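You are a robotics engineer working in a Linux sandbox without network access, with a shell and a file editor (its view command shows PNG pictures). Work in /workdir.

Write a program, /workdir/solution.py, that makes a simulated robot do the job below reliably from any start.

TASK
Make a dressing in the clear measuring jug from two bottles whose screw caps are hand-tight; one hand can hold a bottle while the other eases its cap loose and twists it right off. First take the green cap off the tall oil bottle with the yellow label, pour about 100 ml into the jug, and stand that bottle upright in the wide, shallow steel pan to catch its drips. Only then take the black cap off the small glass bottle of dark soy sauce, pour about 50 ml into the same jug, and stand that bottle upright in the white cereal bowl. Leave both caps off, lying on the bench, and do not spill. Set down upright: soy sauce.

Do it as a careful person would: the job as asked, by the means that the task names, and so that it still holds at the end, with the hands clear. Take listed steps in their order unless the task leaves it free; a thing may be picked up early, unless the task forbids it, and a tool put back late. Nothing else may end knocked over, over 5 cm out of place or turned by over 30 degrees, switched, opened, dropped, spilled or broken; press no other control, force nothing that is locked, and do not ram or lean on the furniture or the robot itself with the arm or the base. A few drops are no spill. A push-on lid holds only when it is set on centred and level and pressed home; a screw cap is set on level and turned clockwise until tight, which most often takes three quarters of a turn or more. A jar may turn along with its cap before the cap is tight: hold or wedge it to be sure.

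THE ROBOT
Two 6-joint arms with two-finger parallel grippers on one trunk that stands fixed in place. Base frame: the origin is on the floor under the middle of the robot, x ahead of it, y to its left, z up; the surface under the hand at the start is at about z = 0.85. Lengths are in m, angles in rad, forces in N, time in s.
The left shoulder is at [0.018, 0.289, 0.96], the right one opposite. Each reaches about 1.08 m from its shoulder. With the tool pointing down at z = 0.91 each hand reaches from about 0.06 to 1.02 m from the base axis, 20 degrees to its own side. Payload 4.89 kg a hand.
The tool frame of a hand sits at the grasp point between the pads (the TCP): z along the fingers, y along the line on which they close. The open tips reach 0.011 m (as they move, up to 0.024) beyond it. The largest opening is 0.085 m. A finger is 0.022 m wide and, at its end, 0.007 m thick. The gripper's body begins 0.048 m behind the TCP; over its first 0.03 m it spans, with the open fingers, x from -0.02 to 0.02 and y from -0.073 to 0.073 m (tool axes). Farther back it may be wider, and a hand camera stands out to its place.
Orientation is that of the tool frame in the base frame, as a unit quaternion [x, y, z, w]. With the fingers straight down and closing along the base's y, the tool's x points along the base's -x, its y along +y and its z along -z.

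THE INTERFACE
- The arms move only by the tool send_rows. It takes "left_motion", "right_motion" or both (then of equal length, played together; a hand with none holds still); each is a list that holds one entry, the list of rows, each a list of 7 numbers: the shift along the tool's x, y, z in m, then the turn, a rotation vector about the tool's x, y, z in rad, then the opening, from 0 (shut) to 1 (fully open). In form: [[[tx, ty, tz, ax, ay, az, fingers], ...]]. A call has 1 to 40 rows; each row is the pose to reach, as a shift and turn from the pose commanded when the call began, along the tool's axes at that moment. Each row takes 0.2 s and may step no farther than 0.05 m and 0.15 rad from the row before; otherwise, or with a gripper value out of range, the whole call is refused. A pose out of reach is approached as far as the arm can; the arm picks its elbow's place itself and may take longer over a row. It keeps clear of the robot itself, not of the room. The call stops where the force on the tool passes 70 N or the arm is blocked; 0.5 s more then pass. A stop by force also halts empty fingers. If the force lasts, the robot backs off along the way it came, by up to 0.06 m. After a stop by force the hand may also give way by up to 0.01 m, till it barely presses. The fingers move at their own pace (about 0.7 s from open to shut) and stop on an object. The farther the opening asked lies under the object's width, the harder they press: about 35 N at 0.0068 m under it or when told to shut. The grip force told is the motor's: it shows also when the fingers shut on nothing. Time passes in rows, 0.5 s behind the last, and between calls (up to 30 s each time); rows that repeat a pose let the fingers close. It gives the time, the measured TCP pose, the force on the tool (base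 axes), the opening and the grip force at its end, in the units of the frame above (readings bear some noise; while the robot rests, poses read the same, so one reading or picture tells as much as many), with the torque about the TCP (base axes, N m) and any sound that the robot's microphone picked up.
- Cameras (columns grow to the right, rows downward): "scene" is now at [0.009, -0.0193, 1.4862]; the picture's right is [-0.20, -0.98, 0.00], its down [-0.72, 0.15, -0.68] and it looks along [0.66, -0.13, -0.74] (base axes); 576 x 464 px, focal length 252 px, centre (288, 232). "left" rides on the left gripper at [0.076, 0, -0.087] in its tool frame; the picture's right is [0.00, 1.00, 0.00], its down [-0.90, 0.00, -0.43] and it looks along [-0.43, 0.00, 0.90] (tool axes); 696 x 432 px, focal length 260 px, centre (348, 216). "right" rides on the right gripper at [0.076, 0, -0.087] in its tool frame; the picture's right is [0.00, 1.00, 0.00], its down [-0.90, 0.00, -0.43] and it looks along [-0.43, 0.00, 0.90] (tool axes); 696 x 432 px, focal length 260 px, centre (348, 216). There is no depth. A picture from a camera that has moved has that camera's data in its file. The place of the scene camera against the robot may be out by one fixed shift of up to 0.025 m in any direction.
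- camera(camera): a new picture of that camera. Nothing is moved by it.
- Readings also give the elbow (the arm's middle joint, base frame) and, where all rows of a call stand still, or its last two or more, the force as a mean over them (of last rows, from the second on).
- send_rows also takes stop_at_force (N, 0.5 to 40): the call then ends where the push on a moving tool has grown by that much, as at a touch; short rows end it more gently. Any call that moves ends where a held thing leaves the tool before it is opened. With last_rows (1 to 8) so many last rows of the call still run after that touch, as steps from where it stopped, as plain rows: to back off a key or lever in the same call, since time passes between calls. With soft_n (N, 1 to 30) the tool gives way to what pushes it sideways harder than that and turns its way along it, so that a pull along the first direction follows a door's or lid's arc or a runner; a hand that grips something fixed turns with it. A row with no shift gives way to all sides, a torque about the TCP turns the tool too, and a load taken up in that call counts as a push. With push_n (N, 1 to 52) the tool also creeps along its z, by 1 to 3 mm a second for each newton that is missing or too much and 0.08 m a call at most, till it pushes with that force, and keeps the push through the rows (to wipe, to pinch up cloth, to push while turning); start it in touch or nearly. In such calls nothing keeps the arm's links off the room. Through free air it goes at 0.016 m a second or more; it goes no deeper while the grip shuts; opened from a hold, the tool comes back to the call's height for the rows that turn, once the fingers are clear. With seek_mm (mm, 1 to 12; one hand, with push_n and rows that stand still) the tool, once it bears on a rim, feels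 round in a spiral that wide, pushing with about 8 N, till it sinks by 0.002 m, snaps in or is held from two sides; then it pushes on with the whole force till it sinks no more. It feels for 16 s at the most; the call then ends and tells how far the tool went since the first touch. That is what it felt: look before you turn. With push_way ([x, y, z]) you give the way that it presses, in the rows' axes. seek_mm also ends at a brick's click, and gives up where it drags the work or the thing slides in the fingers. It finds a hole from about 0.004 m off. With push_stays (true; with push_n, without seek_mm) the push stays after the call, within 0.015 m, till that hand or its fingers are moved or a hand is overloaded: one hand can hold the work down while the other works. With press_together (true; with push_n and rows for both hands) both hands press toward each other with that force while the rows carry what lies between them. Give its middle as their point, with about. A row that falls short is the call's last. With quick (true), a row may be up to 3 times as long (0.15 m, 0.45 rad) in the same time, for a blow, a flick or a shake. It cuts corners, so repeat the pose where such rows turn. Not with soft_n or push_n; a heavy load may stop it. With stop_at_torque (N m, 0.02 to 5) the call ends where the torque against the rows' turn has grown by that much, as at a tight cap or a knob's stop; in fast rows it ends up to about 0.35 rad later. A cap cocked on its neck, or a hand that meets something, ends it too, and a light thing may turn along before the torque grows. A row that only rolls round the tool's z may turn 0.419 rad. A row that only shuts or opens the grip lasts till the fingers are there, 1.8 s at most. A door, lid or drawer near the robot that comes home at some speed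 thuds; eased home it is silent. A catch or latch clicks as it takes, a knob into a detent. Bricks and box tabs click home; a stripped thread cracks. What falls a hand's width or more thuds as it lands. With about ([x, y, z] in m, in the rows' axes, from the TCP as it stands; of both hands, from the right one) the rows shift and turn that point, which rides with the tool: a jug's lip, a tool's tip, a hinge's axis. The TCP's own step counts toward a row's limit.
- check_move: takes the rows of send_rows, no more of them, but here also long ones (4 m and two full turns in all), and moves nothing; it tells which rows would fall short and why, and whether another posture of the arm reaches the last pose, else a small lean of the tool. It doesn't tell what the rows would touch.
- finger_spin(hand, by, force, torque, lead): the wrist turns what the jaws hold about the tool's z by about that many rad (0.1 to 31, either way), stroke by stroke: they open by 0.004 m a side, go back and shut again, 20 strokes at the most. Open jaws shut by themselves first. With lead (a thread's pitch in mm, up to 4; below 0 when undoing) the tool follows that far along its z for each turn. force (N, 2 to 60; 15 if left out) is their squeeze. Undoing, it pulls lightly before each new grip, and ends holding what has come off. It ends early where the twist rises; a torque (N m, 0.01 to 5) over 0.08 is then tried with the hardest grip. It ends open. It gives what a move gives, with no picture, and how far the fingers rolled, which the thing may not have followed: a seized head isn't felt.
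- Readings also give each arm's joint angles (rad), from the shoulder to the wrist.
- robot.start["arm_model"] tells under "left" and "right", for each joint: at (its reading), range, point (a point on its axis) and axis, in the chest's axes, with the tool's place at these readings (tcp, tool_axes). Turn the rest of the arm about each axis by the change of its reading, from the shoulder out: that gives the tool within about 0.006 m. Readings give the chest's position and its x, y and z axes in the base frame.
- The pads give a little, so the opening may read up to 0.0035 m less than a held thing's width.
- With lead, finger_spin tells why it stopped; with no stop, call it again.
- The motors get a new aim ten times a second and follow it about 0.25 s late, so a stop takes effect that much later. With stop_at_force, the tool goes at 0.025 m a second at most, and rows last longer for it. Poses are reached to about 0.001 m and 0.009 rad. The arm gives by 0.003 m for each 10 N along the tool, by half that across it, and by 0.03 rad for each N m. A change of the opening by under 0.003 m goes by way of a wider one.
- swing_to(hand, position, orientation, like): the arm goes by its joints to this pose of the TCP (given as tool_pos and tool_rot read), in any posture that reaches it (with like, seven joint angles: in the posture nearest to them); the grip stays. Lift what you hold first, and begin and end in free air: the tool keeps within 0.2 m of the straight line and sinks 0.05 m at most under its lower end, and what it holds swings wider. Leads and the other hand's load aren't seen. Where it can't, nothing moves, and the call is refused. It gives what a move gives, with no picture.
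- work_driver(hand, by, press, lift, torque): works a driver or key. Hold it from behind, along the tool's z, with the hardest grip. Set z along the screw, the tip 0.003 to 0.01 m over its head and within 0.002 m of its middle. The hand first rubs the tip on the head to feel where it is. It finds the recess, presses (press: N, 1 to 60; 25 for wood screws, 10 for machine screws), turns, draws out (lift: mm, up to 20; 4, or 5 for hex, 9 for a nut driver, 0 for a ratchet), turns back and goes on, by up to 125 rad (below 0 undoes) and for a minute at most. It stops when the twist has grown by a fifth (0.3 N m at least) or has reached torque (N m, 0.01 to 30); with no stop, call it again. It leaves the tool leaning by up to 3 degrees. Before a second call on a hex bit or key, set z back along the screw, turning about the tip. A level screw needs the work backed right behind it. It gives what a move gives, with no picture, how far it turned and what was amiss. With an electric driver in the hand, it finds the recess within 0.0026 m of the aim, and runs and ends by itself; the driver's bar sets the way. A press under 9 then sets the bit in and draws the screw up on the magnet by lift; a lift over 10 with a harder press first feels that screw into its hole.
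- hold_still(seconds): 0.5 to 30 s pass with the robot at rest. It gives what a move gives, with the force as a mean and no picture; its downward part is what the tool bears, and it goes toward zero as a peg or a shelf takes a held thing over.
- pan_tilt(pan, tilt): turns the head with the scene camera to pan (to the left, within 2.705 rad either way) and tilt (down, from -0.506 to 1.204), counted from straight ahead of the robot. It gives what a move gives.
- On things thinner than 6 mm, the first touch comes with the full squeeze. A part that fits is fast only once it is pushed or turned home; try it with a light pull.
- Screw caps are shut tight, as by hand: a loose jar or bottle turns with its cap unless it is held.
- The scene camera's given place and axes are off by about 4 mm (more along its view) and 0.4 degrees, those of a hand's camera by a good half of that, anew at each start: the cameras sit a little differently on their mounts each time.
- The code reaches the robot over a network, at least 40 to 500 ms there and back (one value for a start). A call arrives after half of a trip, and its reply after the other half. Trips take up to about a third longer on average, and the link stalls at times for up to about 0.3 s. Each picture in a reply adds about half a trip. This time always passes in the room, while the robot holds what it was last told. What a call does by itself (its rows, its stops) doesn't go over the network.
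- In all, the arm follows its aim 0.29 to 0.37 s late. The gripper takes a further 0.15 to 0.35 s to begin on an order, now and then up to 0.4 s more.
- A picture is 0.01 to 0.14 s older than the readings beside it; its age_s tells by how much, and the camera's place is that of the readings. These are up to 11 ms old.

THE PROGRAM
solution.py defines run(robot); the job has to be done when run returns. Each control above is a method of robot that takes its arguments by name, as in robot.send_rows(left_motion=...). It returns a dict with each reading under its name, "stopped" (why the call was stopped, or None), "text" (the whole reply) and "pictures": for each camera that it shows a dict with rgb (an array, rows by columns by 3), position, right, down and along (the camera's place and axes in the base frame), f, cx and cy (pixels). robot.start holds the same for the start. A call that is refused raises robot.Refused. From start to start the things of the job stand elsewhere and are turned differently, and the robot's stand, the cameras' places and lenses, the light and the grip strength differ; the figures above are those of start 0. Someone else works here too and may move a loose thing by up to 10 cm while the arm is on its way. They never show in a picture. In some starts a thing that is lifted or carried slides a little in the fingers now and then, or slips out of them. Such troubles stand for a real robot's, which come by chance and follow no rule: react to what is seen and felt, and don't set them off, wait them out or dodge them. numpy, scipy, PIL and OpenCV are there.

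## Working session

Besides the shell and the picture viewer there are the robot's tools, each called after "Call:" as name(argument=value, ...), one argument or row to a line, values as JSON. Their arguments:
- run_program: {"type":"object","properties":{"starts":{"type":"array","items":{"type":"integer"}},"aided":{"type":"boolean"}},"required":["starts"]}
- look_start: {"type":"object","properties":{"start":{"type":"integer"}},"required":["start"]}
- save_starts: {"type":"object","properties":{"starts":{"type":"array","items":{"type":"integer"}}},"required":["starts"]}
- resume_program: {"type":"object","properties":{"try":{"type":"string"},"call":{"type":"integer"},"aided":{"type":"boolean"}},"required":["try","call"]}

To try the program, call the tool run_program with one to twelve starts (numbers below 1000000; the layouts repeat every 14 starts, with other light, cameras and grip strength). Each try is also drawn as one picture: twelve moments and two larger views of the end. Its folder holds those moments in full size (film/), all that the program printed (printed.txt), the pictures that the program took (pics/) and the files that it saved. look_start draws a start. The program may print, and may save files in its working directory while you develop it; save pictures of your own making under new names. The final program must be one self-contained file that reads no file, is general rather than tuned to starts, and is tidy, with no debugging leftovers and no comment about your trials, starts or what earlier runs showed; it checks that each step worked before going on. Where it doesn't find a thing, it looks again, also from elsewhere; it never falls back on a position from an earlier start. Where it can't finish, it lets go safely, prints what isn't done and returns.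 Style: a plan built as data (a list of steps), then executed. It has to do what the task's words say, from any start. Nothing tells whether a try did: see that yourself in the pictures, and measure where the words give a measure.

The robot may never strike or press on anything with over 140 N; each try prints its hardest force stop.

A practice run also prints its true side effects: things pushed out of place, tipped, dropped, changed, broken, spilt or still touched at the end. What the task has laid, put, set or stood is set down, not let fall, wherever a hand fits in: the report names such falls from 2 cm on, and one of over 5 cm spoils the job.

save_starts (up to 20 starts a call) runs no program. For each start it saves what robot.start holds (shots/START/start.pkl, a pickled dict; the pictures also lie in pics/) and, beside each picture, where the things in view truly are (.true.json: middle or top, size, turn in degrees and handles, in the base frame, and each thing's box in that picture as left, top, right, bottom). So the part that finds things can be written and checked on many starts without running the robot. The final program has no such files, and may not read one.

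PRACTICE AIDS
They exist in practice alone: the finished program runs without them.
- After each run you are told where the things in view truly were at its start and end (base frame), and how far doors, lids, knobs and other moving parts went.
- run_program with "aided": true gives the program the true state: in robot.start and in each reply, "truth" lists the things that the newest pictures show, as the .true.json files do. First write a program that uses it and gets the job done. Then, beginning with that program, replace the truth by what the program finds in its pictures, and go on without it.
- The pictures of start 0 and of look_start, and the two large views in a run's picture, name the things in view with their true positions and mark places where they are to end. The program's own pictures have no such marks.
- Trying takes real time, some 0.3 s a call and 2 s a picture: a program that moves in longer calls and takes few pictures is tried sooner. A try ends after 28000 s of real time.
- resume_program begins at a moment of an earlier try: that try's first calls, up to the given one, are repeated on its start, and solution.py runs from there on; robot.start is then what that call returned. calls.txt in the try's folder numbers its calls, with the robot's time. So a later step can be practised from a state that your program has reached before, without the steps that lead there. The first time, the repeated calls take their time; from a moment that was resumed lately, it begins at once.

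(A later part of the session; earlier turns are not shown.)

```bash
cd /workdir && cat src/d_clutter.py src/e_scene.py
```

```text
def bare_steel(view):
    """The pixels that lie in wide, smooth, grey stretches: the bare bench."""
    smooth = (view.slope < 1.6 * view.grain) & (view.cues["dark"] < 0.9) & (view.cues["plain"] > 0.05)
    smooth = cv2.morphologyEx(smooth.astype(np.uint8), cv2.MORPH_CLOSE, np.ones((2, 2)))
    smooth = cv2.morphologyEx(smooth, cv2.MORPH_OPEN, np.ones((5, 5)))
    _, labels, stats, _ = cv2.connectedComponentsWithStats(smooth, connectivity=4)
    wide = stats[:, cv2.CC_STAT_AREA] > 4000
    wide[0] = False
    return cv2.dilate(wide[labels].astype(np.float32), np.ones((5, 5)))


def blob(radius):
    return np.hypot(*np.mgrid[-radius:radius + 1, -radius:radius + 1]) < radius + 0.5


class Clutter:
    """The other things on the bench: the space through which no view sees bare steel.

    The space round the things that are known by name, given as (place, radius), is left out.
    """

    STEP, BORDER = 0.01, 12

    def __init__(self, views, known):
        self.xs, self.ys = np.arange(0.26, 1.1, self.STEP), np.arange(-0.7, 0.75, self.STEP)
        masks = [bare_steel(view) for view in views]
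        unknown = np.all([np.hypot(self.xs[:, None] - x, self.ys - y) > radius for (x, y), radius in known], axis=0)
        layers, standing = [], True
        for height in np.arange(0.0, 0.32, self.STEP):
            flat = lambda view, image: view.level(image, self.xs, self.ys, BENCH + height)
            clear = np.array([flat(view, view.clear) > 0.99 for view in views])
            bare = np.array([flat(view, mask) > 0.5 for view, mask in zip(views, masks)])
            solid = (clear.sum(axis=0) >= 2) & ~(clear & bare).any(axis=0) & unknown
            layers.append(ndimage.binary_opening(solid, blob(1 if height < 0.075 else 3)) & standing)
            standing = ndimage.binary_dilation(layers[-1])
        free = np.pad(~np.array(layers), ((0, self.BORDER), (self.BORDER, 0), (0, 0)), constant_values=True)
        self.distance = (ndimage.distance_transform_edt(free) - 0.5) * self.STEP

    def gap(self, balls):
        """For each set of balls, its least distance to the clutter."""
        x, y, z = np.moveaxis((balls[..., :3] - [self.xs[0], self.ys[0], BENCH]) / self.STEP, -1, 0)
        distance = ndimage.map_coordinates(self.distance, [z, x + self.BORDER, y], order=1, mode="nearest")
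        return (distance - balls[..., 3]).min(axis=1)


# ---------------------------------------------------------------- the things and the room between them


@dataclass(frozen=True)
class Bottle:
    name: str
    title: str
    square: bool
    width: float
    profile: tuple          # (height, radius) of balls that cover it
    mouth: float            # height of the open mouth
    neck_width: float
    cap_top: float
    cap_width: float
    grip_height: float
    dip: float              # how far the holding hand points down
    density: float          # g per ml
    ml_per_degree: float
    ease: float             # ml a second that run out with 1 ml standing over the lip
    first_tilt: float       # degrees; nothing runs out yet, even of a somewhat fuller bottle

    @property
    def cap(self):
        return self.name + " cap"

    @property
    def shape(self):
        """Balls that cover it, from the middle of its foot."""
        rim = [(*((0.54 * self.width - 0.01) * heading(a))[:2], 0.01, 0.012) for a in np.arange(8) * np.pi / 4]
        return np.array([(0, 0, height, radius) for height, radius in self.profile] + rim)


OIL = Bottle(name="oil", title="oil bottle", square=True, width=0.078,
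             profile=((0.04, 0.048), (0.075, 0.048), (0.11, 0.048), (0.145, 0.048), (0.175, 0.046), (0.21, 0.034),
                      (0.238, 0.021), (0.262, 0.018)),
             mouth=0.273, neck_width=0.028, cap_top=0.276, cap_width=0.037, grip_height=0.118, dip=math.radians(4),
             density=0.92, ml_per_degree=45.0, ease=0.009, first_tilt=68.0)
SOY = Bottle(name="soy", title="soy sauce bottle", square=False, width=0.046,
             profile=((0.022, 0.025), (0.045, 0.025), (0.068, 0.025), (0.09, 0.024), (0.115, 0.019), (0.137, 0.014),
                      (0.155, 0.014), (0.173, 0.014)),
             mouth=0.183, neck_width=0.021, cap_top=0.186, cap_width=0.028, grip_height=0.085, dip=math.radians(12),
             density=1.15, ml_per_degree=9.0, ease=0.1, first_tilt=77.0)

# Upright posts (radius, height) that cover each thing where it stands.
POSTS = {
    "oil": ((0.046, 0.2), (0.034, 0.232), (0.021, 0.282)),
    "soy": ((0.024, 0.118), (0.015, 0.19)),
    "jug": ((0.062, 0.146),),
    "pan": ((0.094, 0.049),),
    "bowl": ((0.077, 0.068),),
    "oil cap": ((0.02, 0.025),),
    "soy cap": ((0.016, 0.025),),
}
FLOORS = {"pan": 0.004, "bowl": 0.008}
JUG_RIM = 0.145
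CAP_HEIGHT = 0.018
HOVER = 0.06                # the right hand looks at a bottle's top from this far over its grip
ROOMY, SNUG, TIGHT = 0.03, 0.018, 0.008


@dataclass(frozen=True)
class Load:
    """What a hand holds."""
    name: str
    width: float
    shape: np.ndarray       # balls that cover it, in its own axes
    seat: np.ndarray        # its pose in the tool's axes

    @property
    def balls(self):
        return placed(self.seat, self.shape)[0]

    def standing(self, place, yaw, height=0.0):
        """The tool pose at which it stands upright at a place."""
        return upright(place, yaw, height) @ np.linalg.inv(self.seat)


def side_grip(bottle, place, yaw):
    return pose(at(place, bottle.grip_height), from_side(yaw, bottle.dip))


def top_grip(place, top, yaw, lean=0.0):
    """The pose in which the fingertips lie round a cap or neck that ends at the height top."""
    return backed(pose(at(place, top - CAP_HEIGHT / 2), from_above(yaw, lean)), 0.013)


def facing(place):
    """The heading from the right shoulder to a place."""
    return bearing(place[:2] - SHOULDER[:2] * [1, -1])


class Scene:
    """Where things stand, and how much room the arms have among them."""

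    def __init__(self):
        self.places = {}
        self.turns = {}
        self.clutter = None
        self.random = np.random.default_rng(0)
        self.last_way = {"left": [], "right": []}

    def posts(self, ignore=()):
        posts = [(*place, radius, BENCH + height) for name, place in self.places.items() if name not in ignore
                 for radius, height in POSTS[name]]
        if "jug" in self.turns and "jug" not in ignore:
            handle = heading(self.turns["jug"])[:2]
            posts += [(*(self.places["jug"] + reach * handle), radius, BENCH + JUG_RIM)
                      for reach, radius in ((0.08, 0.022), (-0.052, 0.026))]
        return posts

    def room(self, hand, poses, gap=FULL_GAP, load=None, ignore=(), others=None, wrist=None, not_over=()):
        """For each pose, the least distance of the arm and its load from all else; -1 if out of reach."""
        joints, balls = posture(hand, poses, gap, wrist)
        room = np.min([(balls[..., 2] - balls[..., 3]).min(axis=1) - BENCH, body_gap(balls) - 0.04,
                       0.25 * (JOINT_HIGH[2] - joints[:, 2])], axis=0)
        if load:
            held, ignore = placed(poses, load.balls), [*ignore, load.name]
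            columns = [(*self.places[name], POSTS[name][0][0], np.inf) for name in not_over]
            room = np.minimum(room, post_gap(held, columns))
            balls = np.hstack([balls, held])
        room = np.minimum(room, post_gap(balls, self.posts(ignore)))
        if self.clutter:
            room = np.minimum(room, self.clutter.gap(balls))
        if others is not None:
            room = np.minimum(room, ball_gap(balls, others) - 0.012)
        return np.where(np.isnan(joints[:, 0]), -1.0, room)

    def way_points(self, hand, start, goal, count, loaded):
        """Poses through which a way might lead: over and behind both ends, and strewn round them."""
        points = [shifted(backed(end, back), UP * rise) for end in (start, goal) for back in (0, 0.06)
                  for rise in (0, 0.03, 0.06, 0.1, 0.15, 0.2, 0.27)][1:] + ([] if loaded else self.last_way[hand])
        strewn = blend(start, goal, self.random.uniform(0, 1, count))
        spread = self.random.uniform(0.2, 1, (count, 1))
        strewn[:, :2, 3] += spread * self.random.uniform(-0.3, 0.3, (count, 2))
        strewn[:, 2, 3] = self.random.uniform(min(start[2, 3], goal[2, 3], 1.15), 1.38, count)
        spin = spread * self.random.uniform(-1, 1, (count, 1)) * (np.pi if hand == "right" else 1.3)
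        strewn[:, :3, :3] = Rotation.from_rotvec(spin * UP).as_matrix() @ strewn[:, :3, :3]
        return np.vstack([points, strewn])

    def route(self, hand, start, goal, **limits):
        """Corner poses of a short way, low with a load, that keeps its distance from everything."""
        ends, loaded = self.room(hand, [start, goal], **limits), bool(limits.get("load"))

        def clear(poses, wanted):
            for end, room in zip((start, goal), ends):
                away = np.linalg.norm(poses[:, :3, 3] - end[:3, 3], axis=1)
                wanted = np.minimum(wanted, room - 0.003 + 0.25 * np.maximum(away - 0.03, 0))
            return self.room(hand, poses, **limits) > np.maximum(wanted, -0.5)

        def blocked(first, second, wanted):
            poses = along([first, second], 0.02, 0.1)
            joints = posture(hand, [first, *poses], wrist=limits.get("wrist"))[0]
            return poses[~(clear(poses, wanted) & (abs(np.diff(joints, axis=0)).max(axis=1) < 0.4)), :3, 3]

        if ends[1] > 0 and not len(blocked(start, goal, ROOMY)):
            return [goal]
        for wanted in (ROOMY, SNUG, TIGHT) if ends[1] > 0 else ():
            points = self.way_points(hand, start, goal, 400, loaded)
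            points = np.vstack([[start, goal], points[clear(points, wanted)][:150]])
            joints = posture(hand, points, wrist=limits.get("wrist"))[0]
            high = np.maximum(points[:, 2, 3] - max(start[2, 3], goal[2, 3]), 0) * (4 if loaded else 0)
            costs = cdist(points[:, :3, 3], points[:, :3, 3]) * (1 + high + high[:, None])
            costs = np.nan_to_num(costs + 0.1 * cdist(joints, joints, "chebyshev") ** 2 + 0.06, nan=np.inf)
            corners = shortest_way(points[:, :3, 3], costs, lambda a, b: blocked(points[a], points[b], wanted))
            if corners:
                self.last_way[hand] = list(points[corners])
                return self.last_way[hand]
        raise Failed(f"the {hand} hand has no clear way")

    def side_room(self, grips, ignore, further=()):
        """The room of the left hand that comes to, or leaves, each of the side grips."""
        room = np.full(len(grips), np.inf)
        for back, rise in ((0, 0), (0.09, 0), (0.09, 0.07), (0, 0.1), *further):
            poses = np.array(grips)
            poses[:, :3, 3] += rise * UP - back * poses[:, :3, 2]
            fit = room > 0
            if fit.any():
                room[fit] = np.minimum(room[fit], self.room("left", poses[fit], ignore=ignore))
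        return room

    def work_spot(self, bottle, left, stay_bonus):
        """The place and heading at which the left hand, coming from its pose, can hold the bottle under the right."""
        here = self.places[bottle.name]
        yaws = np.radians(np.arange(-100, 21, 10))
        own = self.turns[bottle.name] + np.arange(-4, 4) * np.pi / 2 if bottle.square else yaws
        options = [(here, yaw) for yaw in own if -2 < yaw < 0.6]
        options += [(np.array([x, y]), yaw) for x in np.arange(0.33, 0.67, 0.03)
                    for y in np.arange(-0.22, 0.3, 0.03) for yaw in yaws]
        grips = np.array([side_grip(bottle, place, yaw) for place, yaw in options])
        over = np.array([top_grip(place, bottle.cap_top + HOVER, facing(place) + 1.5) for place, _ in options])
        shapes = placed([upright(place, 0) for place, _ in options], bottle.shape)
        room = np.min([self.side_room(grips, [bottle.name], [(0.12, 0.15), (0.16, 0.28)]),
                       self.room("right", over, ignore=[bottle.name]),
                       post_gap(shapes, self.posts([bottle.name])), self.clutter.gap(shapes)], axis=0)
        moved = np.linalg.norm([place - here for place, _ in options], axis=1)
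        merit = np.minimum(room, 0.045) - 0.04 * moved + stay_bonus * (moved == 0)
        for best in np.argsort(-np.where(room > TIGHT, merit, -np.inf))[:min(12, (room > TIGHT).sum())]:
            place, yaw = options[best]
            right = posture("right", top_grip(place, bottle.cap_top, yaw), bottle.cap_width)[1][0]
            others = np.vstack([right, shapes[best]])
            with suppress(Failed):
                self.route("left", left, backed(grips[best], 0.085), ignore=[bottle.name], others=others)
                return place, yaw
        raise Failed(f"there is no room to hold the {bottle.title}")

    def dish_grip(self, load, dish):
        """The pose in which the left hand stands its load in the dish and gets away, and its room."""
        yaws = np.radians(np.arange(-120, 51, 3))
        grips = [load.standing(self.places[dish], yaw, FLOORS[dish]) for yaw in yaws]
        room = self.side_room(grips, [load.name, dish])
        natural = bearing(self.places[dish] - SHOULDER[:2])
        best = int((np.minimum(room, 0.05) - 0.01 * abs(yaws - natural)).argmax())
        return grips[best], room[best]

    def free_spot(self, hand, near, yaws, **limits):
        """The pose in which a hand stands its load on a free part of the bench, near a place."""
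        load = limits["load"]
        front = min(0.34, *(place[0] for place in self.places.values()))
        spots = np.array(list(itertools.product(np.arange(front, 0.66, 0.025), np.arange(-0.45, 0.3, 0.025))))
        apart = np.min([np.linalg.norm(spots - place, axis=1) - POSTS[name][0][0]
                        for name, place in self.places.items() if name != load.name], axis=0)
        poses = np.array([load.standing(spot, yaw, 0.04) for yaw in yaws for spot in spots])
        room = self.room(hand, poses, **limits)
        if hand == "left":
            room = np.minimum(room, self.side_room([shifted(p, -0.04 * UP) for p in poses], [load.name]))
        merit = 0.3 * np.minimum(apart, 0.09) - 0.06 * np.linalg.norm(spots - near, axis=1)
        return shifted(poses[(np.minimum(room, 0.04) + np.tile(merit, len(yaws))).argmax()], -0.04 * UP)

    def viewpoints(self, point, start, others):
        """Poses from which the right camera sees a point from above, the best first."""
        poses, rays, merits = [], [], []
        for yaw, slant, far in itertools.product(np.radians(np.arange(-90, 151, 30)), (0.0, 0.25, 0.5, 0.75),
                                                 (0.28, 0.36, 0.46, 0.58)):
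            sight = math.sin(slant) * heading(yaw) - math.cos(slant) * UP
            axes = from_above(yaw, slant - 0.22)
            poses.append(pose(point - far * sight - axes @ CAMERA_AT, axes))
            rays.append(np.c_[point - np.linspace(0.02, far, 14)[:, None] * sight, np.zeros(14)])
            merits.append(-0.5 * far - 0.1 * slant - 0.02 * abs(yaw - 0.5)
                          - 0.1 * np.linalg.norm(poses[-1][:3, 3] - start[:3, 3]))
        poses, merits = np.array(poses), merits + 4 * np.minimum(ball_gap(np.array(rays), others), 0.07)
        fit = (self.room("right", poses, others=others) > 0.04) & (poses[:, 2, 3] > BENCH + 0.22)
        return poses[fit][np.argsort(-merits[fit])]

    def pouring(self, bottle, load):
        """A function from tilt in degrees to the tool pose that keeps the bottle's lip over the jug."""
        tilts = np.arange(0.0, 116.0, 5.0)
        lifts = np.arange(0.03, 0.24, 0.01)
        first = np.flatnonzero(tilts >= bottle.first_tilt)[0]
        aside = 0.008 + (0.1 + bottle.width) * np.clip(1 - tilts / (bottle.first_tilt - 15), 0, 1)
        jug, best = self.places["jug"], (-np.inf, None)
        for yaw, side in itertools.product(np.radians(np.arange(-90, 11, 10)), (1, -1)):

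            def tool(tilt, lift, yaw=yaw, side=side):
                axes = turn(UP, yaw) @ turn([side, 0, 0], math.radians(tilt))
                lip = at(jug, JUG_RIM + lift) - np.interp(tilt, tilts, aside) * side * heading(yaw - np.pi / 2)
                foot = lip - axes @ [0, -side * bottle.neck_width / 2, bottle.mouth]
                return pose(foot, axes) @ np.linalg.inv(load.seat)

            poses = np.repeat([[tool(tilt, 0)] for tilt in tilts], len(lifts), axis=1)
            poses[..., 2, 3] += lifts
            held = placed(poses, load.balls)
            room = np.minimum(self.room("left", poses, bottle.width, load),
                              (held[..., 2] - held[..., 3]).min(axis=1) - BENCH - 0.01)
            fits = (room > SNUG).reshape(len(tilts), -1)
            needed = np.maximum.accumulate(lifts[fits.argmax(axis=1)][::-1])[::-1]
            merit = -needed[first + 2:].mean() - 0.3 * needed[first] - 0.01 * abs(yaw + 0.6) - 0.02 * (side < 0)
            if merit > best[0] and fits[np.arange(len(tilts)), np.searchsorted(lifts, needed)].all():
                best = (merit, lambda tilt, tool=tool, needed=needed: tool(tilt, np.interp(tilt, tilts, needed)))
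        if best[1] is None:
            raise Failed("there is no room to pour")
        return best[1]


def shortest_way(nodes, costs, blocked):
    """The cheapest chain of nodes from 0 (left out) to 1 with no blocked leg, or None.

    Legs are tested only when they come up; those that pass near a blocked place grow dearer.
    """
    proven, lengths = set(), cdist(nodes, nodes)
    for _ in range(200):
        before = dijkstra(costs, indices=0, return_predecessors=True)[1]
        if before[1] < 0:
            break
        chain = [1]
        while chain[0]:
            chain.insert(0, before[chain[0]])
        for leg in zip(chain, chain[1:]):
            places = () if leg in proven else blocked(*leg)
            if len(places):
                away = np.linalg.norm(nodes - places[len(places) // 2], axis=1)
                costs[away + away[:, None] < np.hypot(lengths, 0.06)] += 0.02
                costs[leg] = np.inf
                break
            proven.add(leg)
        else:
            return chain[1:]
    return None
```

```bash
cd /workdir && cat src/f_rig.py src/g_dose.py dev/debug.py
```

```text
# ---------------------------------------------------------------- the robot's controls

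OTHER = {"left": "right", "right": "left"}


class Rig:
    """The robot in terms of base-frame poses; it knows what each hand holds."""

    def __init__(self, robot):
        self.robot = robot
        self.state = dict(robot.start)
        self.opening = {"left": 1.0, "right": 1.0}
        self.held = {"left": None, "right": None}
        self.dropped = {}           # over which place each lost load left the hand

    def call(self, control, **arguments):
        """Use a control, keep its readings and make sure that no load is lost."""
        try:
            reply = getattr(self.robot, control)(**arguments)
        except self.robot.Refused as refusal:
            raise Failed(f"{control} was refused: {refusal}") from None
        self.state.update(reply)
        for hand, load in self.held.items():
            if load and self.gap(hand) < 0.008:
                self.held[hand], self.dropped[load.name] = None, (self.pose(hand) @ load.seat)[:2, 3]
                raise Failed(f"the {load.name} has slipped out of the {hand} hand")
        return reply

    def pose(self, hand):
        return pose(self.state[hand + "_tool_pos"], Rotation.from_quat(self.state[hand + "_tool_rot"]).as_matrix())

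    def gap(self, hand):
        return self.state[hand + "_finger_gap"]

    def wrist(self, hand):
        return 1 if self.state[hand + "_joint angles"][5] > 0 else -1

    def holds(self, hand, name):
        return bool(self.held[hand]) and self.held[hand].name == name

    def balls(self, hand, poses=()):
        """Balls that cover the arm and what it holds, now and at the further poses."""
        poses = np.array([self.pose(hand), *poses])
        balls = posture(hand, poses, self.gap(hand), self.wrist(hand))[1]
        if self.held[hand]:
            balls = np.hstack([balls, placed(poses, self.held[hand].balls)])
        return balls.reshape(-1, 4)

    def follow(self, hand, poses, **options):
        """Send the poses as rows; tell why the motion was stopped, if it was."""
        while len(poses):
            local = np.linalg.inv(self.pose(hand)) @ np.array(poses[:40])
            spins = Rotation.from_matrix(local[:, :3, :3]).as_rotvec()
            count = int(np.argmax(np.append(np.linalg.norm(spins, axis=1) > 2.8, True)))
            rows = np.c_[local[:, :3, 3], spins, np.full(len(local), self.opening[hand])][:count]
            stopped = self.call("send_rows", **{hand + "_motion": [rows.tolist()]}, **options)["stopped"]
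            if stopped:
                return stopped
            poses = poses[count:]
        return None

    def move(self, hand, *corners, step=0.035, angle_step=0.12, **options):
        """Go through free air; the arm must get there."""
        stopped = self.follow(hand, along([self.pose(hand), *corners], step, angle_step, eased=True), **options)
        if stopped or np.linalg.norm(self.pose(hand)[:3, 3] - corners[-1][:3, 3]) > 0.012:
            raise Failed(f"the {hand} arm did not get through: {stopped or 'it fell short'}")

    def feel(self, hand, goal, force, step=0.003):
        """Creep toward a pose; tell whether something was touched on the way."""
        return self.follow(hand, along([self.pose(hand), goal], step, 0.03), stop_at_force=force) is not None

    def fingers(self, hand, gap):
        """Set the fingers to a gap, or shut them with 0; tell the gap that they come to."""
        if gap:
            self.held[hand] = None
        self.opening[hand] = min(1.0, gap / FULL_GAP)
        for _ in range(2):
            self.call("send_rows", **{hand + "_motion": [[[0.0] * 6 + [self.opening[hand]]]]})
            if gap == 0 and self.state[hand + "_gripper_force"] > 15 or self.gap(hand) > gap - 0.003 > 0:
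                break
        return self.gap(hand)

    def take(self, hand, name, shape, where):
        """Note that the hand now holds a thing that is at the given pose."""
        self.held[hand] = Load(name, self.gap(hand), shape, np.linalg.inv(self.pose(hand)) @ where)

    def weight(self, hand, seconds):
        """The mean weight on a hand at rest."""
        return -self.call("hold_still", seconds=seconds)[hand + "_mean force"][2]

    def picture(self, hand):
        return self.call("camera", camera=hand)["pictures"][hand]

    def view(self, hand):
        hidden = self.balls(OTHER[hand])
        if self.held[hand]:
            hidden = np.vstack([hidden, placed(self.pose(hand), self.held[hand].balls)[0]])
        return View(self.picture(hand), hidden)

    def swing(self, hand, goal):
        joints = np.insert(posture(hand, goal)[0][0], 2, 0.0)
        self.call("swing_to", hand=hand, position=goal[:3, 3].tolist(), like=joints.tolist(),
                  orientation=Rotation.from_matrix(goal[:3, :3]).as_quat().tolist())


# ---------------------------------------------------------------- dosing by weight


class Dose:
    """How much has run out of a bottle, judged from the noisy weights felt while it is tilted.

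    Many guesses of the tilt at which it starts to run and of how freely it runs are carried
    along; each is believed as far as it explains all the weighings so far.
    """

    NOISE = 0.17        # N, of a one-second mean
    GUESSES = 40000

    def __init__(self, bottle, clock):
        random = np.random.default_rng(0)
        self.newton_per_ml = bottle.density * 9.81e-3
        self.onset = random.uniform(bottle.first_tilt, 108, self.GUESSES)
        self.slope = bottle.ml_per_degree * np.exp(random.normal(0, 0.25, self.GUESSES))
        self.ease = bottle.ease * np.exp(random.normal(0, 0.7, self.GUESSES))
        self.out = np.zeros(self.GUESSES)
        self.sums = np.zeros((3, self.GUESSES))
        self.belief = np.full(self.GUESSES, 1 / self.GUESSES)
        self.clock = clock

    def after(self, tilt, seconds):
        """The amounts out after a while at a tilt."""
        head = np.maximum(self.slope * (tilt - self.onset) - self.out, 0)
        return self.out + head - head / (1 + 0.5 * self.ease * np.sqrt(head) * seconds) ** 2

    def advance(self, tilt, clock):
        self.out, self.clock = self.after(tilt, clock - self.clock), clock

    def weigh(self, tilt, clock, seconds, weight):
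        """Take in a mean weight over the seconds up to the clock."""
        self.advance(tilt, max(self.clock, clock - seconds))
        full = weight + self.newton_per_ml * self.after(tilt, seconds / 2)
        self.advance(tilt, clock)
        self.sums += seconds * np.array([full ** 0, full, full ** 2])
        misfit = (self.sums[2] - self.sums[1] ** 2 / self.sums[0]) / self.NOISE ** 2
        self.belief = np.exp(-0.5 * (misfit - misfit.min()))
        self.belief /= self.belief.sum()

    def amount(self):
        return float(self.belief @ self.out)

    def next_tilt(self, tilt, target, seconds, stride):
        """The steepest next tilt at which the pour stays gentle and cannot well pass the target."""
        for change in stride * np.array([1, 0.6, 0.3, 0.15, 0, -0.15, -0.3, -0.6]):
            out = self.after(tilt + change, seconds)
            if self.belief @ ((out > 1.12 * target) | (out - self.out > 0.35 * target)) < 0.01:
                break
        return tilt + change




# ======== practice-only logging ========
import pickle as _pk, time as _time, builtins as _b
_LOG=open('log.txt','w'); _T={}; _S={'n':0,'clock':0,'views':[],'dose':[],'aided':False}
def _log(*a): _b.print('%6.1f #%d'%(_S['clock'],_S['n']),*a,file=_LOG,flush=True)
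def print(*a): _b.print(*a); _log('PRINT',*a)
def _truth(things):
    for t in things or []:
        _S['aided']=True
        n=t['name']; c=np.array(t.get('centre',t.get('top',[0,0,0])),float); k=None
        if n=='sunflower oil bottle': k='oil'
        if n=='soy sauce bottle': k='soy'
        if n=='measuring jug': k='jug'; a=np.radians(t['yaw']); c[:2]-=0.0125*np.array([np.cos(a),np.sin(a)])
        if n=='shallow pan': k='pan'
        if n=='bowl': k='bowl'
        if n=='used noodle cup': k='cup'
        if n=='lid': k='oilcap' if max(t['size'][:2])>0.033 else 'soycap'
        if k:
            touched=_S.setdefault('touched',{}).get(k[:3],-1)
            if k in _T and 'cap' not in k and touched<_T[k][3] and np.linalg.norm(_T[k][0]-c)>0.004: _log('   TRUTH MOVED',k,_T[k][0].round(3),_T[k][1],'seen',_T[k][3],'->',c.round(3),t.get('yaw'),t.get('tilt'))
            _T[k]=(c,t.get('yaw'),t.get('tilt'),_S['n'])
class _Spy:
    def __init__(s,r): s._r=r; s.start=r.start; s.Refused=r.Refused; _truth(r.start.get('truth')); s.last=dict(r.start)
    def __getattr__(s,name):
        f=getattr(s._r,name)
        def call(**kw):
            try: r=f(**kw)
            except Exception as e: _log('   REFUSED',name,e); raise
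            _S['n']+=1; _S['clock']=r.get('clock',_S['clock']); s.last.update(r); rig=_S['job'].rig
            for h in('left','right'):
                if rig.held[h]: _S.setdefault('touched',{})[rig.held[h].name[:3]]=_S['n']
            if name=='camera':
                _truth(r.get('truth'))
                for h in('left','right'):
                    held=rig.held[h]; k=held and held.name.replace(' ','')
                    if k in _T and _T[k][3]==_S['n']:
                        P=rig.pose(h); v=((_T[k][0]-P[:3,3])@P[:3,:3])*1000; key=(h,k)
                        if _S.get('inhand',{}).get(key) is None or abs(_S['inhand'][key]-v).max()>1.9:
                            _S.setdefault('inhand',{})[key]=v
                            _log('   inhand',h,k,v.round(0),'tilt',_T[k][2],'model %.0f'%np.degrees(np.arccos(min(1,(P@held.seat)[2,2]))),'gap',rig.gap(h),'z %.3f'%P[2,3])
            if name not in('camera','hold_still') and (r.get('stopped') or name=='finger_spin'):
                h=kw.get('hand') or ('left' if 'left_motion' in kw else 'right')
                _log('   stop',name,h,r[h+'_tool_pos'],r[h+'_force'],r[h+'_finger_gap'],str(r['stopped']).replace('the force on the tool changed by as much as was asked','TOUCH')[:130].split('; the commanded')[0],r.get('fingers rolled',''))
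            for l in r.get('text','').split('\n'):
                if l and not l.startswith(('left','right','chest','head','clock','stopped','fingers rolled','strokes','hardest','stops so','taken')): _log('   text:',l[:150])
            return r
        return call
def _wrap(cls,name,after=None,before=None):
    f=getattr(cls,name) if cls else globals()[name]
    def g(*a,**k):
        if before: before(*a,**k)
        t=_time.process_time(); r=f(*a,**k); _S['cpu']=_time.process_time()-t
        if after:
            q=after(r,*a,**k)
            if q is not None: r=q
        return r
    setattr(cls,name,g) if cls else globals().__setitem__(name,g)
    return g
def _loc(r,views,name,*a,**k):
    t=_T.get(name.replace('open ','').replace(' ',''))
    _log('   locate',name,len(views),r[0].round(3),'%.2f'%r[1],'err',None if t is None else ((r[0]-t[0][:2])*1000).round(1),'%.1fs'%_S['cpu'])
    _S['views'].append((name,[v._id for v in views],a,k,r,dict(_T)))
    if _TRUST and ' ' in name and t is not None and t[2] is not None and t[2]<8: return t[0][:2].copy(),0.9
_wrap(None,'locate',_loc)
_wrap(None,'flats_turn',lambda r,*a:_log('   flats %.0f'%np.degrees(r),'oil' in _T and _T['oil'][1] is not None and 'err %.0f'%((np.degrees(r)-_T['oil'][1]+45)%90-45)))
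_wrap(None,'handle_turn',lambda r,*a:_log('   handle %.0f'%np.degrees(r),'jug' in _T and 'err %.0f'%((np.degrees(r)-_T['jug'][1]+180)%360-180)))
def _view(r,self,picture,hidden=(),*a,**k):
    self._id=_S['n']; _pk.dump((picture,hidden,dict(_T)),open('v%03d.pkl'%_S['n'],'wb'))
_wrap(View,'__init__',_view)
_wrap(Job,'__init__',lambda r,self,*a:_S.__setitem__('job',self))
_wrap(Scene,'work_spot',lambda r,s,b,*a,**k:_log('   spot',r[0].round(3),'%.0f'%np.degrees(r[1]),'%.1fs'%_S['cpu']))
_wrap(Scene,'dish_grip',lambda r,*a,**k:_log('   dish %.0f room %.3f'%(np.degrees(bearing(r[0][:3,2])),r[1])))
_wrap(Scene,'route',lambda r,s,h,a,b,**k:_log('   route',h,b[:3,3].round(3),len(r),'top %.2f'%max(c[2,3] for c in r),'room %.3f'%s.room(h,along([a]+r,.025,.12),**k).min(),'%.1fs'%_S['cpu']))
_wrap(Rig,'fingers',lambda r,s,h,g:_log('   fingers',h,round(g,3),r,s.state[h+'_gripper_force'],s.state[h+'_force']))
def _weigh(r,s,tilt,clock,seconds,weight):
    _S['dose'].append((s.newton_per_ml,tilt,clock,seconds,weight)); _log('   dose %.2f %.0fs %.2f -> %.1f'%(tilt,seconds,weight,s.amount()))
_wrap(Dose,'weigh',_weigh)
def _snap(rig,hand):
    """aided: an extra picture for the truth"""
    if not _S['aided']: return
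    held=rig.held[hand]; cam=hand if held else 'scene'
    r=rig.robot.camera(camera=cam)
    if held and hand=='left': _pk.dump((r['pictures'][cam],held.name,held.seat,dict(_T),rig.pose(hand),rig.gap(hand)),open('h%03d.pkl'%_S['n'],'wb'))
_follow=Rig.follow
def _f(s,hand,poses,**k):
    try: return _follow(s,hand,poses,**k)
    finally:
        if len(poses)>1 or _S['n']%3==0: _snap(s,hand)
Rig.follow=_f
_wrap(Rig,'take',lambda r,s,h,*a:(_S.setdefault('inhand',{}).clear(),_snap(s,h))[1])
for _n in('recover','shift','put_aside','give_up'): _wrap(Job,_n,before=lambda s,*a,_n=_n,**k:_log('  >',_n))
_TRUST=False
_run=run
def run(robot):
    for i,(title,step,args) in enumerate(PLAN):
        PLAN[i]=(title,(lambda job,*a,step=step,title=title:(_log('STEP',title),step(job,*a))[1]),args)
    try: _run(_Spy(robot))
    finally: _pk.dump((_S['views'],_S['dose']),open('dbg.pkl','wb')); _log('END')
```

```bash
cd /workdir && cat src/h_job.py
```

```text
# ---------------------------------------------------------------- the steps

SURVEY = (("right", (0.36, -0.27, 1.32), 0.0), ("left", (0.33, 0.2, 1.32), 0.0), ("left", (0.5, 0.53, 1.33), 0.1),
          ("right", (0.46, -0.04, 1.32), 0.0), ("right", (0.62, -0.3, 1.3), 0.1), ("left", (0.7, 0.22, 1.3), 0.2))
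SEARCH = ((0.4, -0.3, 1.3), (0.36, 0.05, 1.3), (0.62, 0.08, 1.3), (0.62, -0.25, 1.3))
REST = {"left": pose((0.58, 0.44, 1.3), from_side(0.0, 0.3)), "right": pose((0.42, -0.4, 1.28), from_above(0.3))}
SURE = {"oil": 0.36, "soy": 0.36, "open oil": 0.36, "open soy": 0.36, "jug": 0.3, "pan": 0.38, "bowl": 0.48,
        "oil cap": 0.4, "soy cap": 0.4}
LEAST = {"pan": 0.004, "bowl": 0.016}
CAP_SHAPE = np.array([[0, 0, 0.012, 0.02]])


def quarter(angle):
    """An angle brought within an eighth of a turn of zero by quarter turns."""
    return (angle + np.pi / 4) % (np.pi / 2) - np.pi / 4


class Job:
    """The steps of the job. Each first makes sure of what it needs, so that it can be tried again."""

    def __init__(self, robot):
        self.rig = Rig(robot)
        self.scene = Scene()
        self.opened = set()
        self.feet = {}              # how high over the bench a thing stands
        self.doses = {}
        self.tipped = None          # (the function from tilt to tool pose, the tilt) while pouring

    # -- getting about

    def limits(self, hand):
        return dict(gap=max(self.rig.gap(hand), self.rig.opening[hand] * FULL_GAP), load=self.rig.held[hand],
                    others=self.rig.balls(OTHER[hand]), wrist=self.rig.wrist(hand))

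    def travel(self, hand, goal, **limits):
        start = self.rig.pose(hand)
        if not np.allclose(start, goal, atol=0.004):
            pace = dict(step=0.02, angle_step=0.08) if self.rig.held[hand] else {}
            self.rig.move(hand, *self.scene.route(hand, start, goal, **self.limits(hand), **limits), **pace)

    def lift(self, hand, height):
        """Raise the load till its foot is at least at a height over the bench."""
        tool = self.rig.pose(hand)
        missing = BENCH + height - (tool @ self.rig.held[hand].seat)[2, 3]
        if missing > 0.002:
            self.rig.move(hand, shifted(tool, UP * missing), step=0.012)

    def set_down(self, hand, goal, force=2.5):
        """Lower the load till it stands, which it should at the goal, and note its place."""
        load = self.rig.held[hand]
        if self.rig.pose(hand)[2, 3] > goal[2, 3] + 0.035:
            self.rig.move(hand, shifted(goal, UP * 0.03), step=0.012)
        touched = self.rig.feel(hand, shifted(goal, -UP * 0.02), force, step=0.002)
        self.note_place(hand)
        if not touched:
            raise Failed(f"nothing was felt under the {load.name}")

    def note_place(self, hand):
        load = self.rig.held[hand]
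        where = self.rig.pose(hand) @ load.seat
        self.scene.places[load.name], self.scene.turns[load.name] = where[:2, 3], bearing(where[:3, 0])

    def let_go(self, hand):
        """Open the fingers and draw them back."""
        self.rig.fingers(hand, FULL_GAP if hand == "left" else 0.07)
        self.rig.move(hand, backed(self.rig.pose(hand), 0.085 if hand == "left" else 0.05), step=0.015)

    def put_aside(self, hand, near, **limits):
        """Stand the load on a free part of the bench and let go of it."""
        load = self.rig.held[hand]
        yaw = bearing((self.rig.pose(hand) @ load.seat)[:3, 0])
        yaws = np.radians(np.arange(-70, -9, 15)) if hand == "left" else [yaw]
        goal = self.scene.free_spot(hand, near, yaws, **self.limits(hand), **limits)
        self.travel(hand, shifted(goal, UP * 0.035), **limits)
        self.set_down(hand, goal)
        self.feet[load.name] = 0.0
        self.let_go(hand)

    def rest(self):
        for hand in ("left", "right"):
            self.travel(hand, REST[hand])

    # -- looking

    def find(self, views, name, near, within=0.13):
        """Where the views show a thing, or None."""
        looks = "open " + name if name in self.opened else name
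        foot = self.feet.get(name, 0.0)
        taken = [(place, POSTS[other][0][0] + 0.01) for other, place in self.scene.places.items()
                 if other != name and not self.rig.holds("left", other)
                 and not (foot and other in FLOORS) and not (name in FLOORS and self.feet.get(other))]
        place, score = locate(views, looks, near, within, BENCH + foot, taken)
        return place if score > SURE[looks] else None

    def survey(self):
        """Find everything from above, then turn the left wrist over for its side grips."""
        views, scene = [], self.scene
        for hand, position, lean in SURVEY:
            self.travel(hand, pose(position, from_above(0.0, lean)))
            views.append(self.rig.view(hand))
        for name in ("oil", "bowl", "soy", "pan", "jug"):
            place = self.find(views, name, None)
            scene.places[name] = self.search(name, views) if place is None else place
        scene.turns.update(oil=flats_turn(views, scene.places["oil"]), jug=handle_turn(views, scene.places["jug"]))
        scene.clutter = Clutter(views, [(place, POSTS[name][0][0] + (0.055 if name == "jug" else 0.03))
                                        for name, place in scene.places.items()])
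        self.rig.swing("left", REST["left"])

    def search(self, name, views):
        """Look for a thing all over the bench, from further places."""
        for position in SEARCH:
            with suppress(Failed):
                self.travel("right", pose(position, from_above(0.0)))
                views.append(self.rig.view("right"))
                place = self.find(views[-2:], name, None)
                if place is not None:
                    return place
        raise Failed(f"the {name} is not to be seen")

    def look_at(self, name, sweep=()):
        """See anew where a thing stands, clear of the poses that the left hand is to take.

        Tell how far it is from where it was thought to be.
        """
        scene, before = self.scene, self.scene.places[name]
        point = at(before, 0.6 * POSTS[name][-1][1])
        views, tried, place = [], [], None
        for goal in scene.viewpoints(point, self.rig.pose("right"), self.rig.balls("left", sweep)):
            if place is None and len(tried) < 4 and all(np.linalg.norm(goal[:3, 3] - p) > 0.12 for p in tried):
                tried.append(goal[:3, 3])
                with suppress(Failed):
                    self.travel("right", goal)
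                    views.append(self.rig.view("right"))
                    place = self.find(views[-2:], name, before)
        scene.places[name] = self.search(name, views) if place is None else place
        moved = np.linalg.norm(scene.places[name] - before)
        if name == "oil":
            scene.turns[name] = flats_turn(views[-2:], scene.places[name])
        if name == "jug" and (moved > 0.015 or not len(sweep)):
            scene.turns[name] = handle_turn(views[-2:], scene.places[name])
        return moved

    def top(self, bottle):
        """The height and the width of a bottle's top, with or without its cap."""
        height, width = ((bottle.mouth, bottle.neck_width) if bottle.name in self.opened
                         else (bottle.cap_top, bottle.cap_width))
        return height + self.feet.get(bottle.name, 0.0), width

    def sight_top(self, bottle):
        """Centre on a bottle's top from two opposite sides, so that the camera's own error cancels."""
        place, views, found = self.scene.places[bottle.name], [], []
        for yaw in (facing(place) + np.pi / 2, facing(place) - np.pi / 2):
            self.travel("right", top_grip(place, self.top(bottle)[0] + HOVER, yaw))
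            views.append(self.rig.view("right"))
            found.append(self.find(views[-1:], bottle.name, place, within=0.025))
            if found[-1] is None or np.linalg.norm(found[-1] - found[0]) > 0.014:
                raise Failed(f"the {bottle.title} is not where it was")
        self.scene.places[bottle.name] = np.mean(found, axis=0)
        if bottle.square:
            self.scene.turns[bottle.name] = flats_turn(views, self.scene.places[bottle.name])

    # -- taking hold

    def pinch(self, name, grip, width, shape):
        """Come down round a cap or a neck and shut the right hand on it."""
        rig = self.rig
        rig.opening["right"] = (width + 0.036) / FULL_GAP
        self.travel("right", backed(grip, 0.045))
        if rig.feel("right", grip, 5.0, step=0.005) or abs(rig.fingers("right", 0) - width) > 0.005:
            self.let_go("right")
            raise Failed(f"the right hand missed the {name}")
        rig.take("right", name, shape, upright(self.scene.places[name], self.scene.turns.get(name, 0.0),
                                               self.feet.get(name, 0.0)))

    def shift(self, bottle, spot, spin=0.0, floor=0.0):
        """Carry a bottle by its top, low over the bench, and stand it at the spot, turned."""
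        place, (top, width) = self.scene.places[bottle.name], self.top(bottle)
        rise = floor - self.feet.get(bottle.name, 0.0)
        for lean, off in itertools.product((0.0, 0.25, 0.45, 0.65), (0.0, -0.4, 0.4, -0.8, 0.8)):
            start = top_grip(place, top, facing(place) + off, lean)
            end = top_grip(spot, top + rise, facing(place) + off + spin, lean)
            poses = [start, end, backed(start, 0.06), backed(end, 0.06), shifted(end, UP * 0.1)]
            if self.scene.room("right", poses, ignore=[bottle.name], others=self.rig.balls("left")).min() > 0.015:
                break
        else:
            raise Failed(f"the {bottle.title} is out of reach")
        self.pinch(bottle.name, start, width, bottle.shape)
        self.lift("right", 0.015)
        self.travel("right", shifted(end, UP * (0.1 if floor else 0.015)))
        self.set_down("right", end)
        self.feet[bottle.name] = floor
        self.let_go("right")

    def take(self, bottle):
        """Steady a bottle by its top, where both hands have room, and grip its body with the left hand."""
        rig, scene, name = self.rig, self.scene, bottle.name
        if rig.holds("left", name):
            return
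        self.travel("left", REST["left"])
        for stay_bonus in (0.018, 0.1, 0.1):
            self.look_at(name)
            spot, yaw = scene.work_spot(bottle, REST["left"], stay_bonus)
            if spot is scene.places[name]:
                break
            self.shift(bottle, spot, quarter(yaw - scene.turns[name]) if bottle.square else 0.0)
        else:
            raise Failed(f"the {bottle.title} is not where it can be held")
        self.sight_top(bottle)
        yaw += quarter(scene.turns[name] - yaw) if bottle.square else 0.0
        place, scene.turns[name] = scene.places[name], yaw
        top, width = self.top(bottle)
        self.pinch(name, top_grip(place, top, yaw), width, bottle.shape)
        grip = side_grip(bottle, place, yaw)
        self.travel("left", backed(grip, 0.085))
        rig.move("left", backed(grip, 0.055))
        if rig.feel("left", grip, 5.0, step=0.005) or abs(rig.fingers("left", 0) - bottle.width) > 0.006:
            self.let_go("left")
            raise Failed(f"the left hand missed the {bottle.title}")
        rig.take("left", name, bottle.shape, upright(place, yaw, self.feet.get(name, 0.0)))
        rig.held["right"] = None
        if name in self.opened:
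            self.let_go("right")

    # -- caps

    def uncap(self, bottle):
        """Ease the cap loose and twist it right off, while the left hand holds the bottle."""
        rig = self.rig
        if bottle.name in self.opened:
            return
        self.take(bottle)
        for _ in range(4):
            reply = rig.call("finger_spin", hand="right", by=-12.0, force=30.0, torque=2.0, lead=-3.0)
            if "come off" in (reply["stopped"] or ""):
                break
        else:
            self.let_go("left")
            raise Failed(f"the cap of the {bottle.title} did not come off")
        self.opened.add(bottle.name)
        axis = rig.pose("right")
        rig.take("right", bottle.cap, CAP_SHAPE, pose(axis[:3, 3] - 0.022 * UP, turn(UP, bearing(-axis[:3, 0]))))
        self.lift("right", bottle.mouth + 0.032)

    def lay_cap(self, bottle):
        """Lay the cap on a free part of the bench, without passing over the jug or a dish."""
        rig, scene = self.rig, self.scene
        if not rig.holds("right", bottle.cap):
            self.look_at(bottle.cap)
            place = scene.places[bottle.cap]
            self.pinch(bottle.cap, top_grip(place, CAP_HEIGHT + 0.002, facing(place)), bottle.cap_width, CAP_SHAPE)
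            self.lift("right", 0.035)
        here = rig.pose("right")[:2, 3]
        self.put_aside("right", here, not_over=[name for name in ("jug", "bowl", "pan") if np.linalg.norm(
            scene.places[name] - here) > POSTS[name][0][0] + 0.06])

    # -- pouring

    def tip(self, tilt):
        tool, start = self.tipped
        self.tipped = tool, tilt
        tilts = np.linspace(start, tilt, max(1, math.ceil(abs(tilt - start) / 3)) + 1)[1:]
        stopped = self.rig.follow("left", [tool(tilt) for tilt in tilts])
        if stopped:
            raise Failed(f"the bottle could not be tilted: {stopped}")

    def aim(self, bottle):
        """Bring the bottle's lip over the jug, tilted almost far enough to pour."""
        self.look_at("jug")
        self.lift("left", 0.03)
        for _ in range(4):
            tool = self.scene.pouring(bottle, self.rig.held["left"])
            sweep = [tool(tilt) for tilt in range(0, 111, 15)]
            sweep += list(along([self.rig.pose("left"), tool(0)], 0.08, 0.4))
            if self.look_at("jug", sweep) > 0.012:
                continue
            self.travel("left", tool(0))
            if self.look_at("jug", sweep) > 0.012:
                continue
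            self.tipped = tool, 0
            self.tip(bottle.first_tilt)
            if self.look_at("jug", sweep) < 0.012:
                return
            self.tip(0)
        raise Failed("the jug does not stay put")

    def pour(self, bottle, millilitres):
        """Tilt the bottle by small steps and weigh it after each, till it is lighter by the amount."""
        rig = self.rig
        self.take(bottle)
        self.aim(bottle)
        dose = self.doses.setdefault(bottle.name, Dose(bottle, rig.state["clock"]))

        def weigh_at(tilt, seconds):
            dose.advance(self.tipped[1], rig.state["clock"] + 0.6)
            self.tip(tilt)
            weight = rig.weight("left", seconds)
            dose.weigh(tilt, rig.state["clock"], seconds, weight)

        tilt = bottle.first_tilt
        weigh_at(tilt, 30)
        for _ in range(3):
            if dose.amount() > 0.94 * millilitres:
                break
            while dose.amount() < 0.97 * millilitres and tilt < 112:
                tilt = dose.next_tilt(tilt, millilitres, 6.0, 2.5)
                weigh_at(tilt, 4)
            weigh_at(bottle.first_tilt, 30)
        self.tip(0)
        self.tipped = None
        print(f"poured about {dose.amount():.0f} ml from the {bottle.title}")

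    # -- putting away

    def stand(self, bottle, dish):
        """Stand the open bottle in its dish: with the left hand if that has room, else with the right."""
        rig, scene = self.rig, self.scene
        if rig.holds("left", bottle.name) and not self.stand_from_side(bottle, dish):
            self.put_aside("left", scene.places[dish] - [0.2, -0.2])
        self.travel("left", REST["left"])
        self.look_at(bottle.name)
        if not self.feet.get(bottle.name):
            self.look_at(dish)
            self.sight_top(bottle)
            self.shift(bottle, scene.places[dish], floor=FLOORS[dish])
            self.look_at(bottle.name)
        if np.linalg.norm(scene.places[bottle.name] - scene.places[dish]) > 0.025:
            raise Failed(f"the {bottle.title} does not stand in the {dish}")

    def stand_from_side(self, bottle, dish):
        rig, scene = self.rig, self.scene
        self.lift("left", 0.03)
        for _ in range(4):
            grip, room = scene.dish_grip(rig.held["left"], dish)
            if room < LEAST[dish]:
                return False
            over = shifted(grip, UP * (POSTS[dish][0][1] + 0.035))
            sweep = [grip, *along([rig.pose("left"), over], 0.08, 0.4)]
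            if self.look_at(dish, sweep) > 0.012:
                continue
            self.travel("left", over)
            if self.look_at(dish, sweep) < 0.012:
                break
        else:
            raise Failed(f"the {dish} does not stay put")
        off = [*(scene.places[dish] - (grip @ rig.held["left"].seat)[:2, 3]), 0]
        self.set_down("left", shifted(grip, off))
        self.feet[bottle.name] = FLOORS[dish]
        self.let_go("left")
        return True

    # -- after a failed step

    def recover(self):
        """Bring a tilted bottle upright, and free the hands that have lost their load or their purpose."""
        rig = self.rig
        rig.weight("left", 1.0)
        if self.tipped and rig.held["left"]:
            self.tip(0)
        self.tipped = None
        while rig.dropped:
            name, place = rig.dropped.popitem()
            self.scene.places[name], self.feet[name] = place, 0.0
        for hand in ("right", "left"):
            load = rig.held[hand]
            if load and (abs(rig.gap(hand) - load.width) > 0.004 or hand == "right" and load.name in ("oil", "soy")):
                if not rig.holds(OTHER[hand], load.name):
                    rig.feel(hand, shifted(rig.pose(hand), -UP * 0.2), 2.5)
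                    self.note_place(hand)
                self.let_go(hand)
            elif not load and rig.opening[hand] == 0:
                self.let_go(hand)

    def give_up(self):
        """Set down whatever is still held and take the hands away."""
        for hand in ("right", "left"):
            with suppress(Failed):
                if self.rig.held[hand]:
                    self.lift(hand, 0.03)
                    self.put_aside(hand, self.rig.pose(hand)[:2, 3])
                self.travel(hand, REST[hand])


PLAN = [
    ("find the things", Job.survey, ()),
    ("take the green cap off the oil bottle", Job.uncap, (OIL,)),
    ("lay the green cap on the bench", Job.lay_cap, (OIL,)),
    ("pour 100 ml of oil into the jug", Job.pour, (OIL, 100)),
    ("stand the oil bottle in the pan", Job.stand, (OIL, "pan")),
    ("take the black cap off the soy sauce bottle", Job.uncap, (SOY,)),
    ("lay the black cap on the bench", Job.lay_cap, (SOY,)),
    ("pour 50 ml of soy sauce into the jug", Job.pour, (SOY, 50)),
    ("stand the soy sauce bottle in the bowl", Job.stand, (SOY, "bowl")),
    ("take the hands away", Job.rest, ()),
]


def attempt(job, title, step, arguments):
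    """Do a step, trying again after trouble; tell whether it is done."""
    for _ in range(4):
        try:
            step(job, *arguments)
            return True
        except Failed as trouble:
            print(f"{title}: {trouble}")
        for _ in range(2):
            with suppress(Failed):
                job.recover()
                break
    return False


def run(robot):
    job = Job(robot)
    for number, (title, step, arguments) in enumerate(PLAN):
        if not attempt(job, title, step, arguments):
            job.give_up()
            print("not done: " + "; ".join(title for title, _, _ in PLAN[number:]))
            return
    print("the dressing is made")
```

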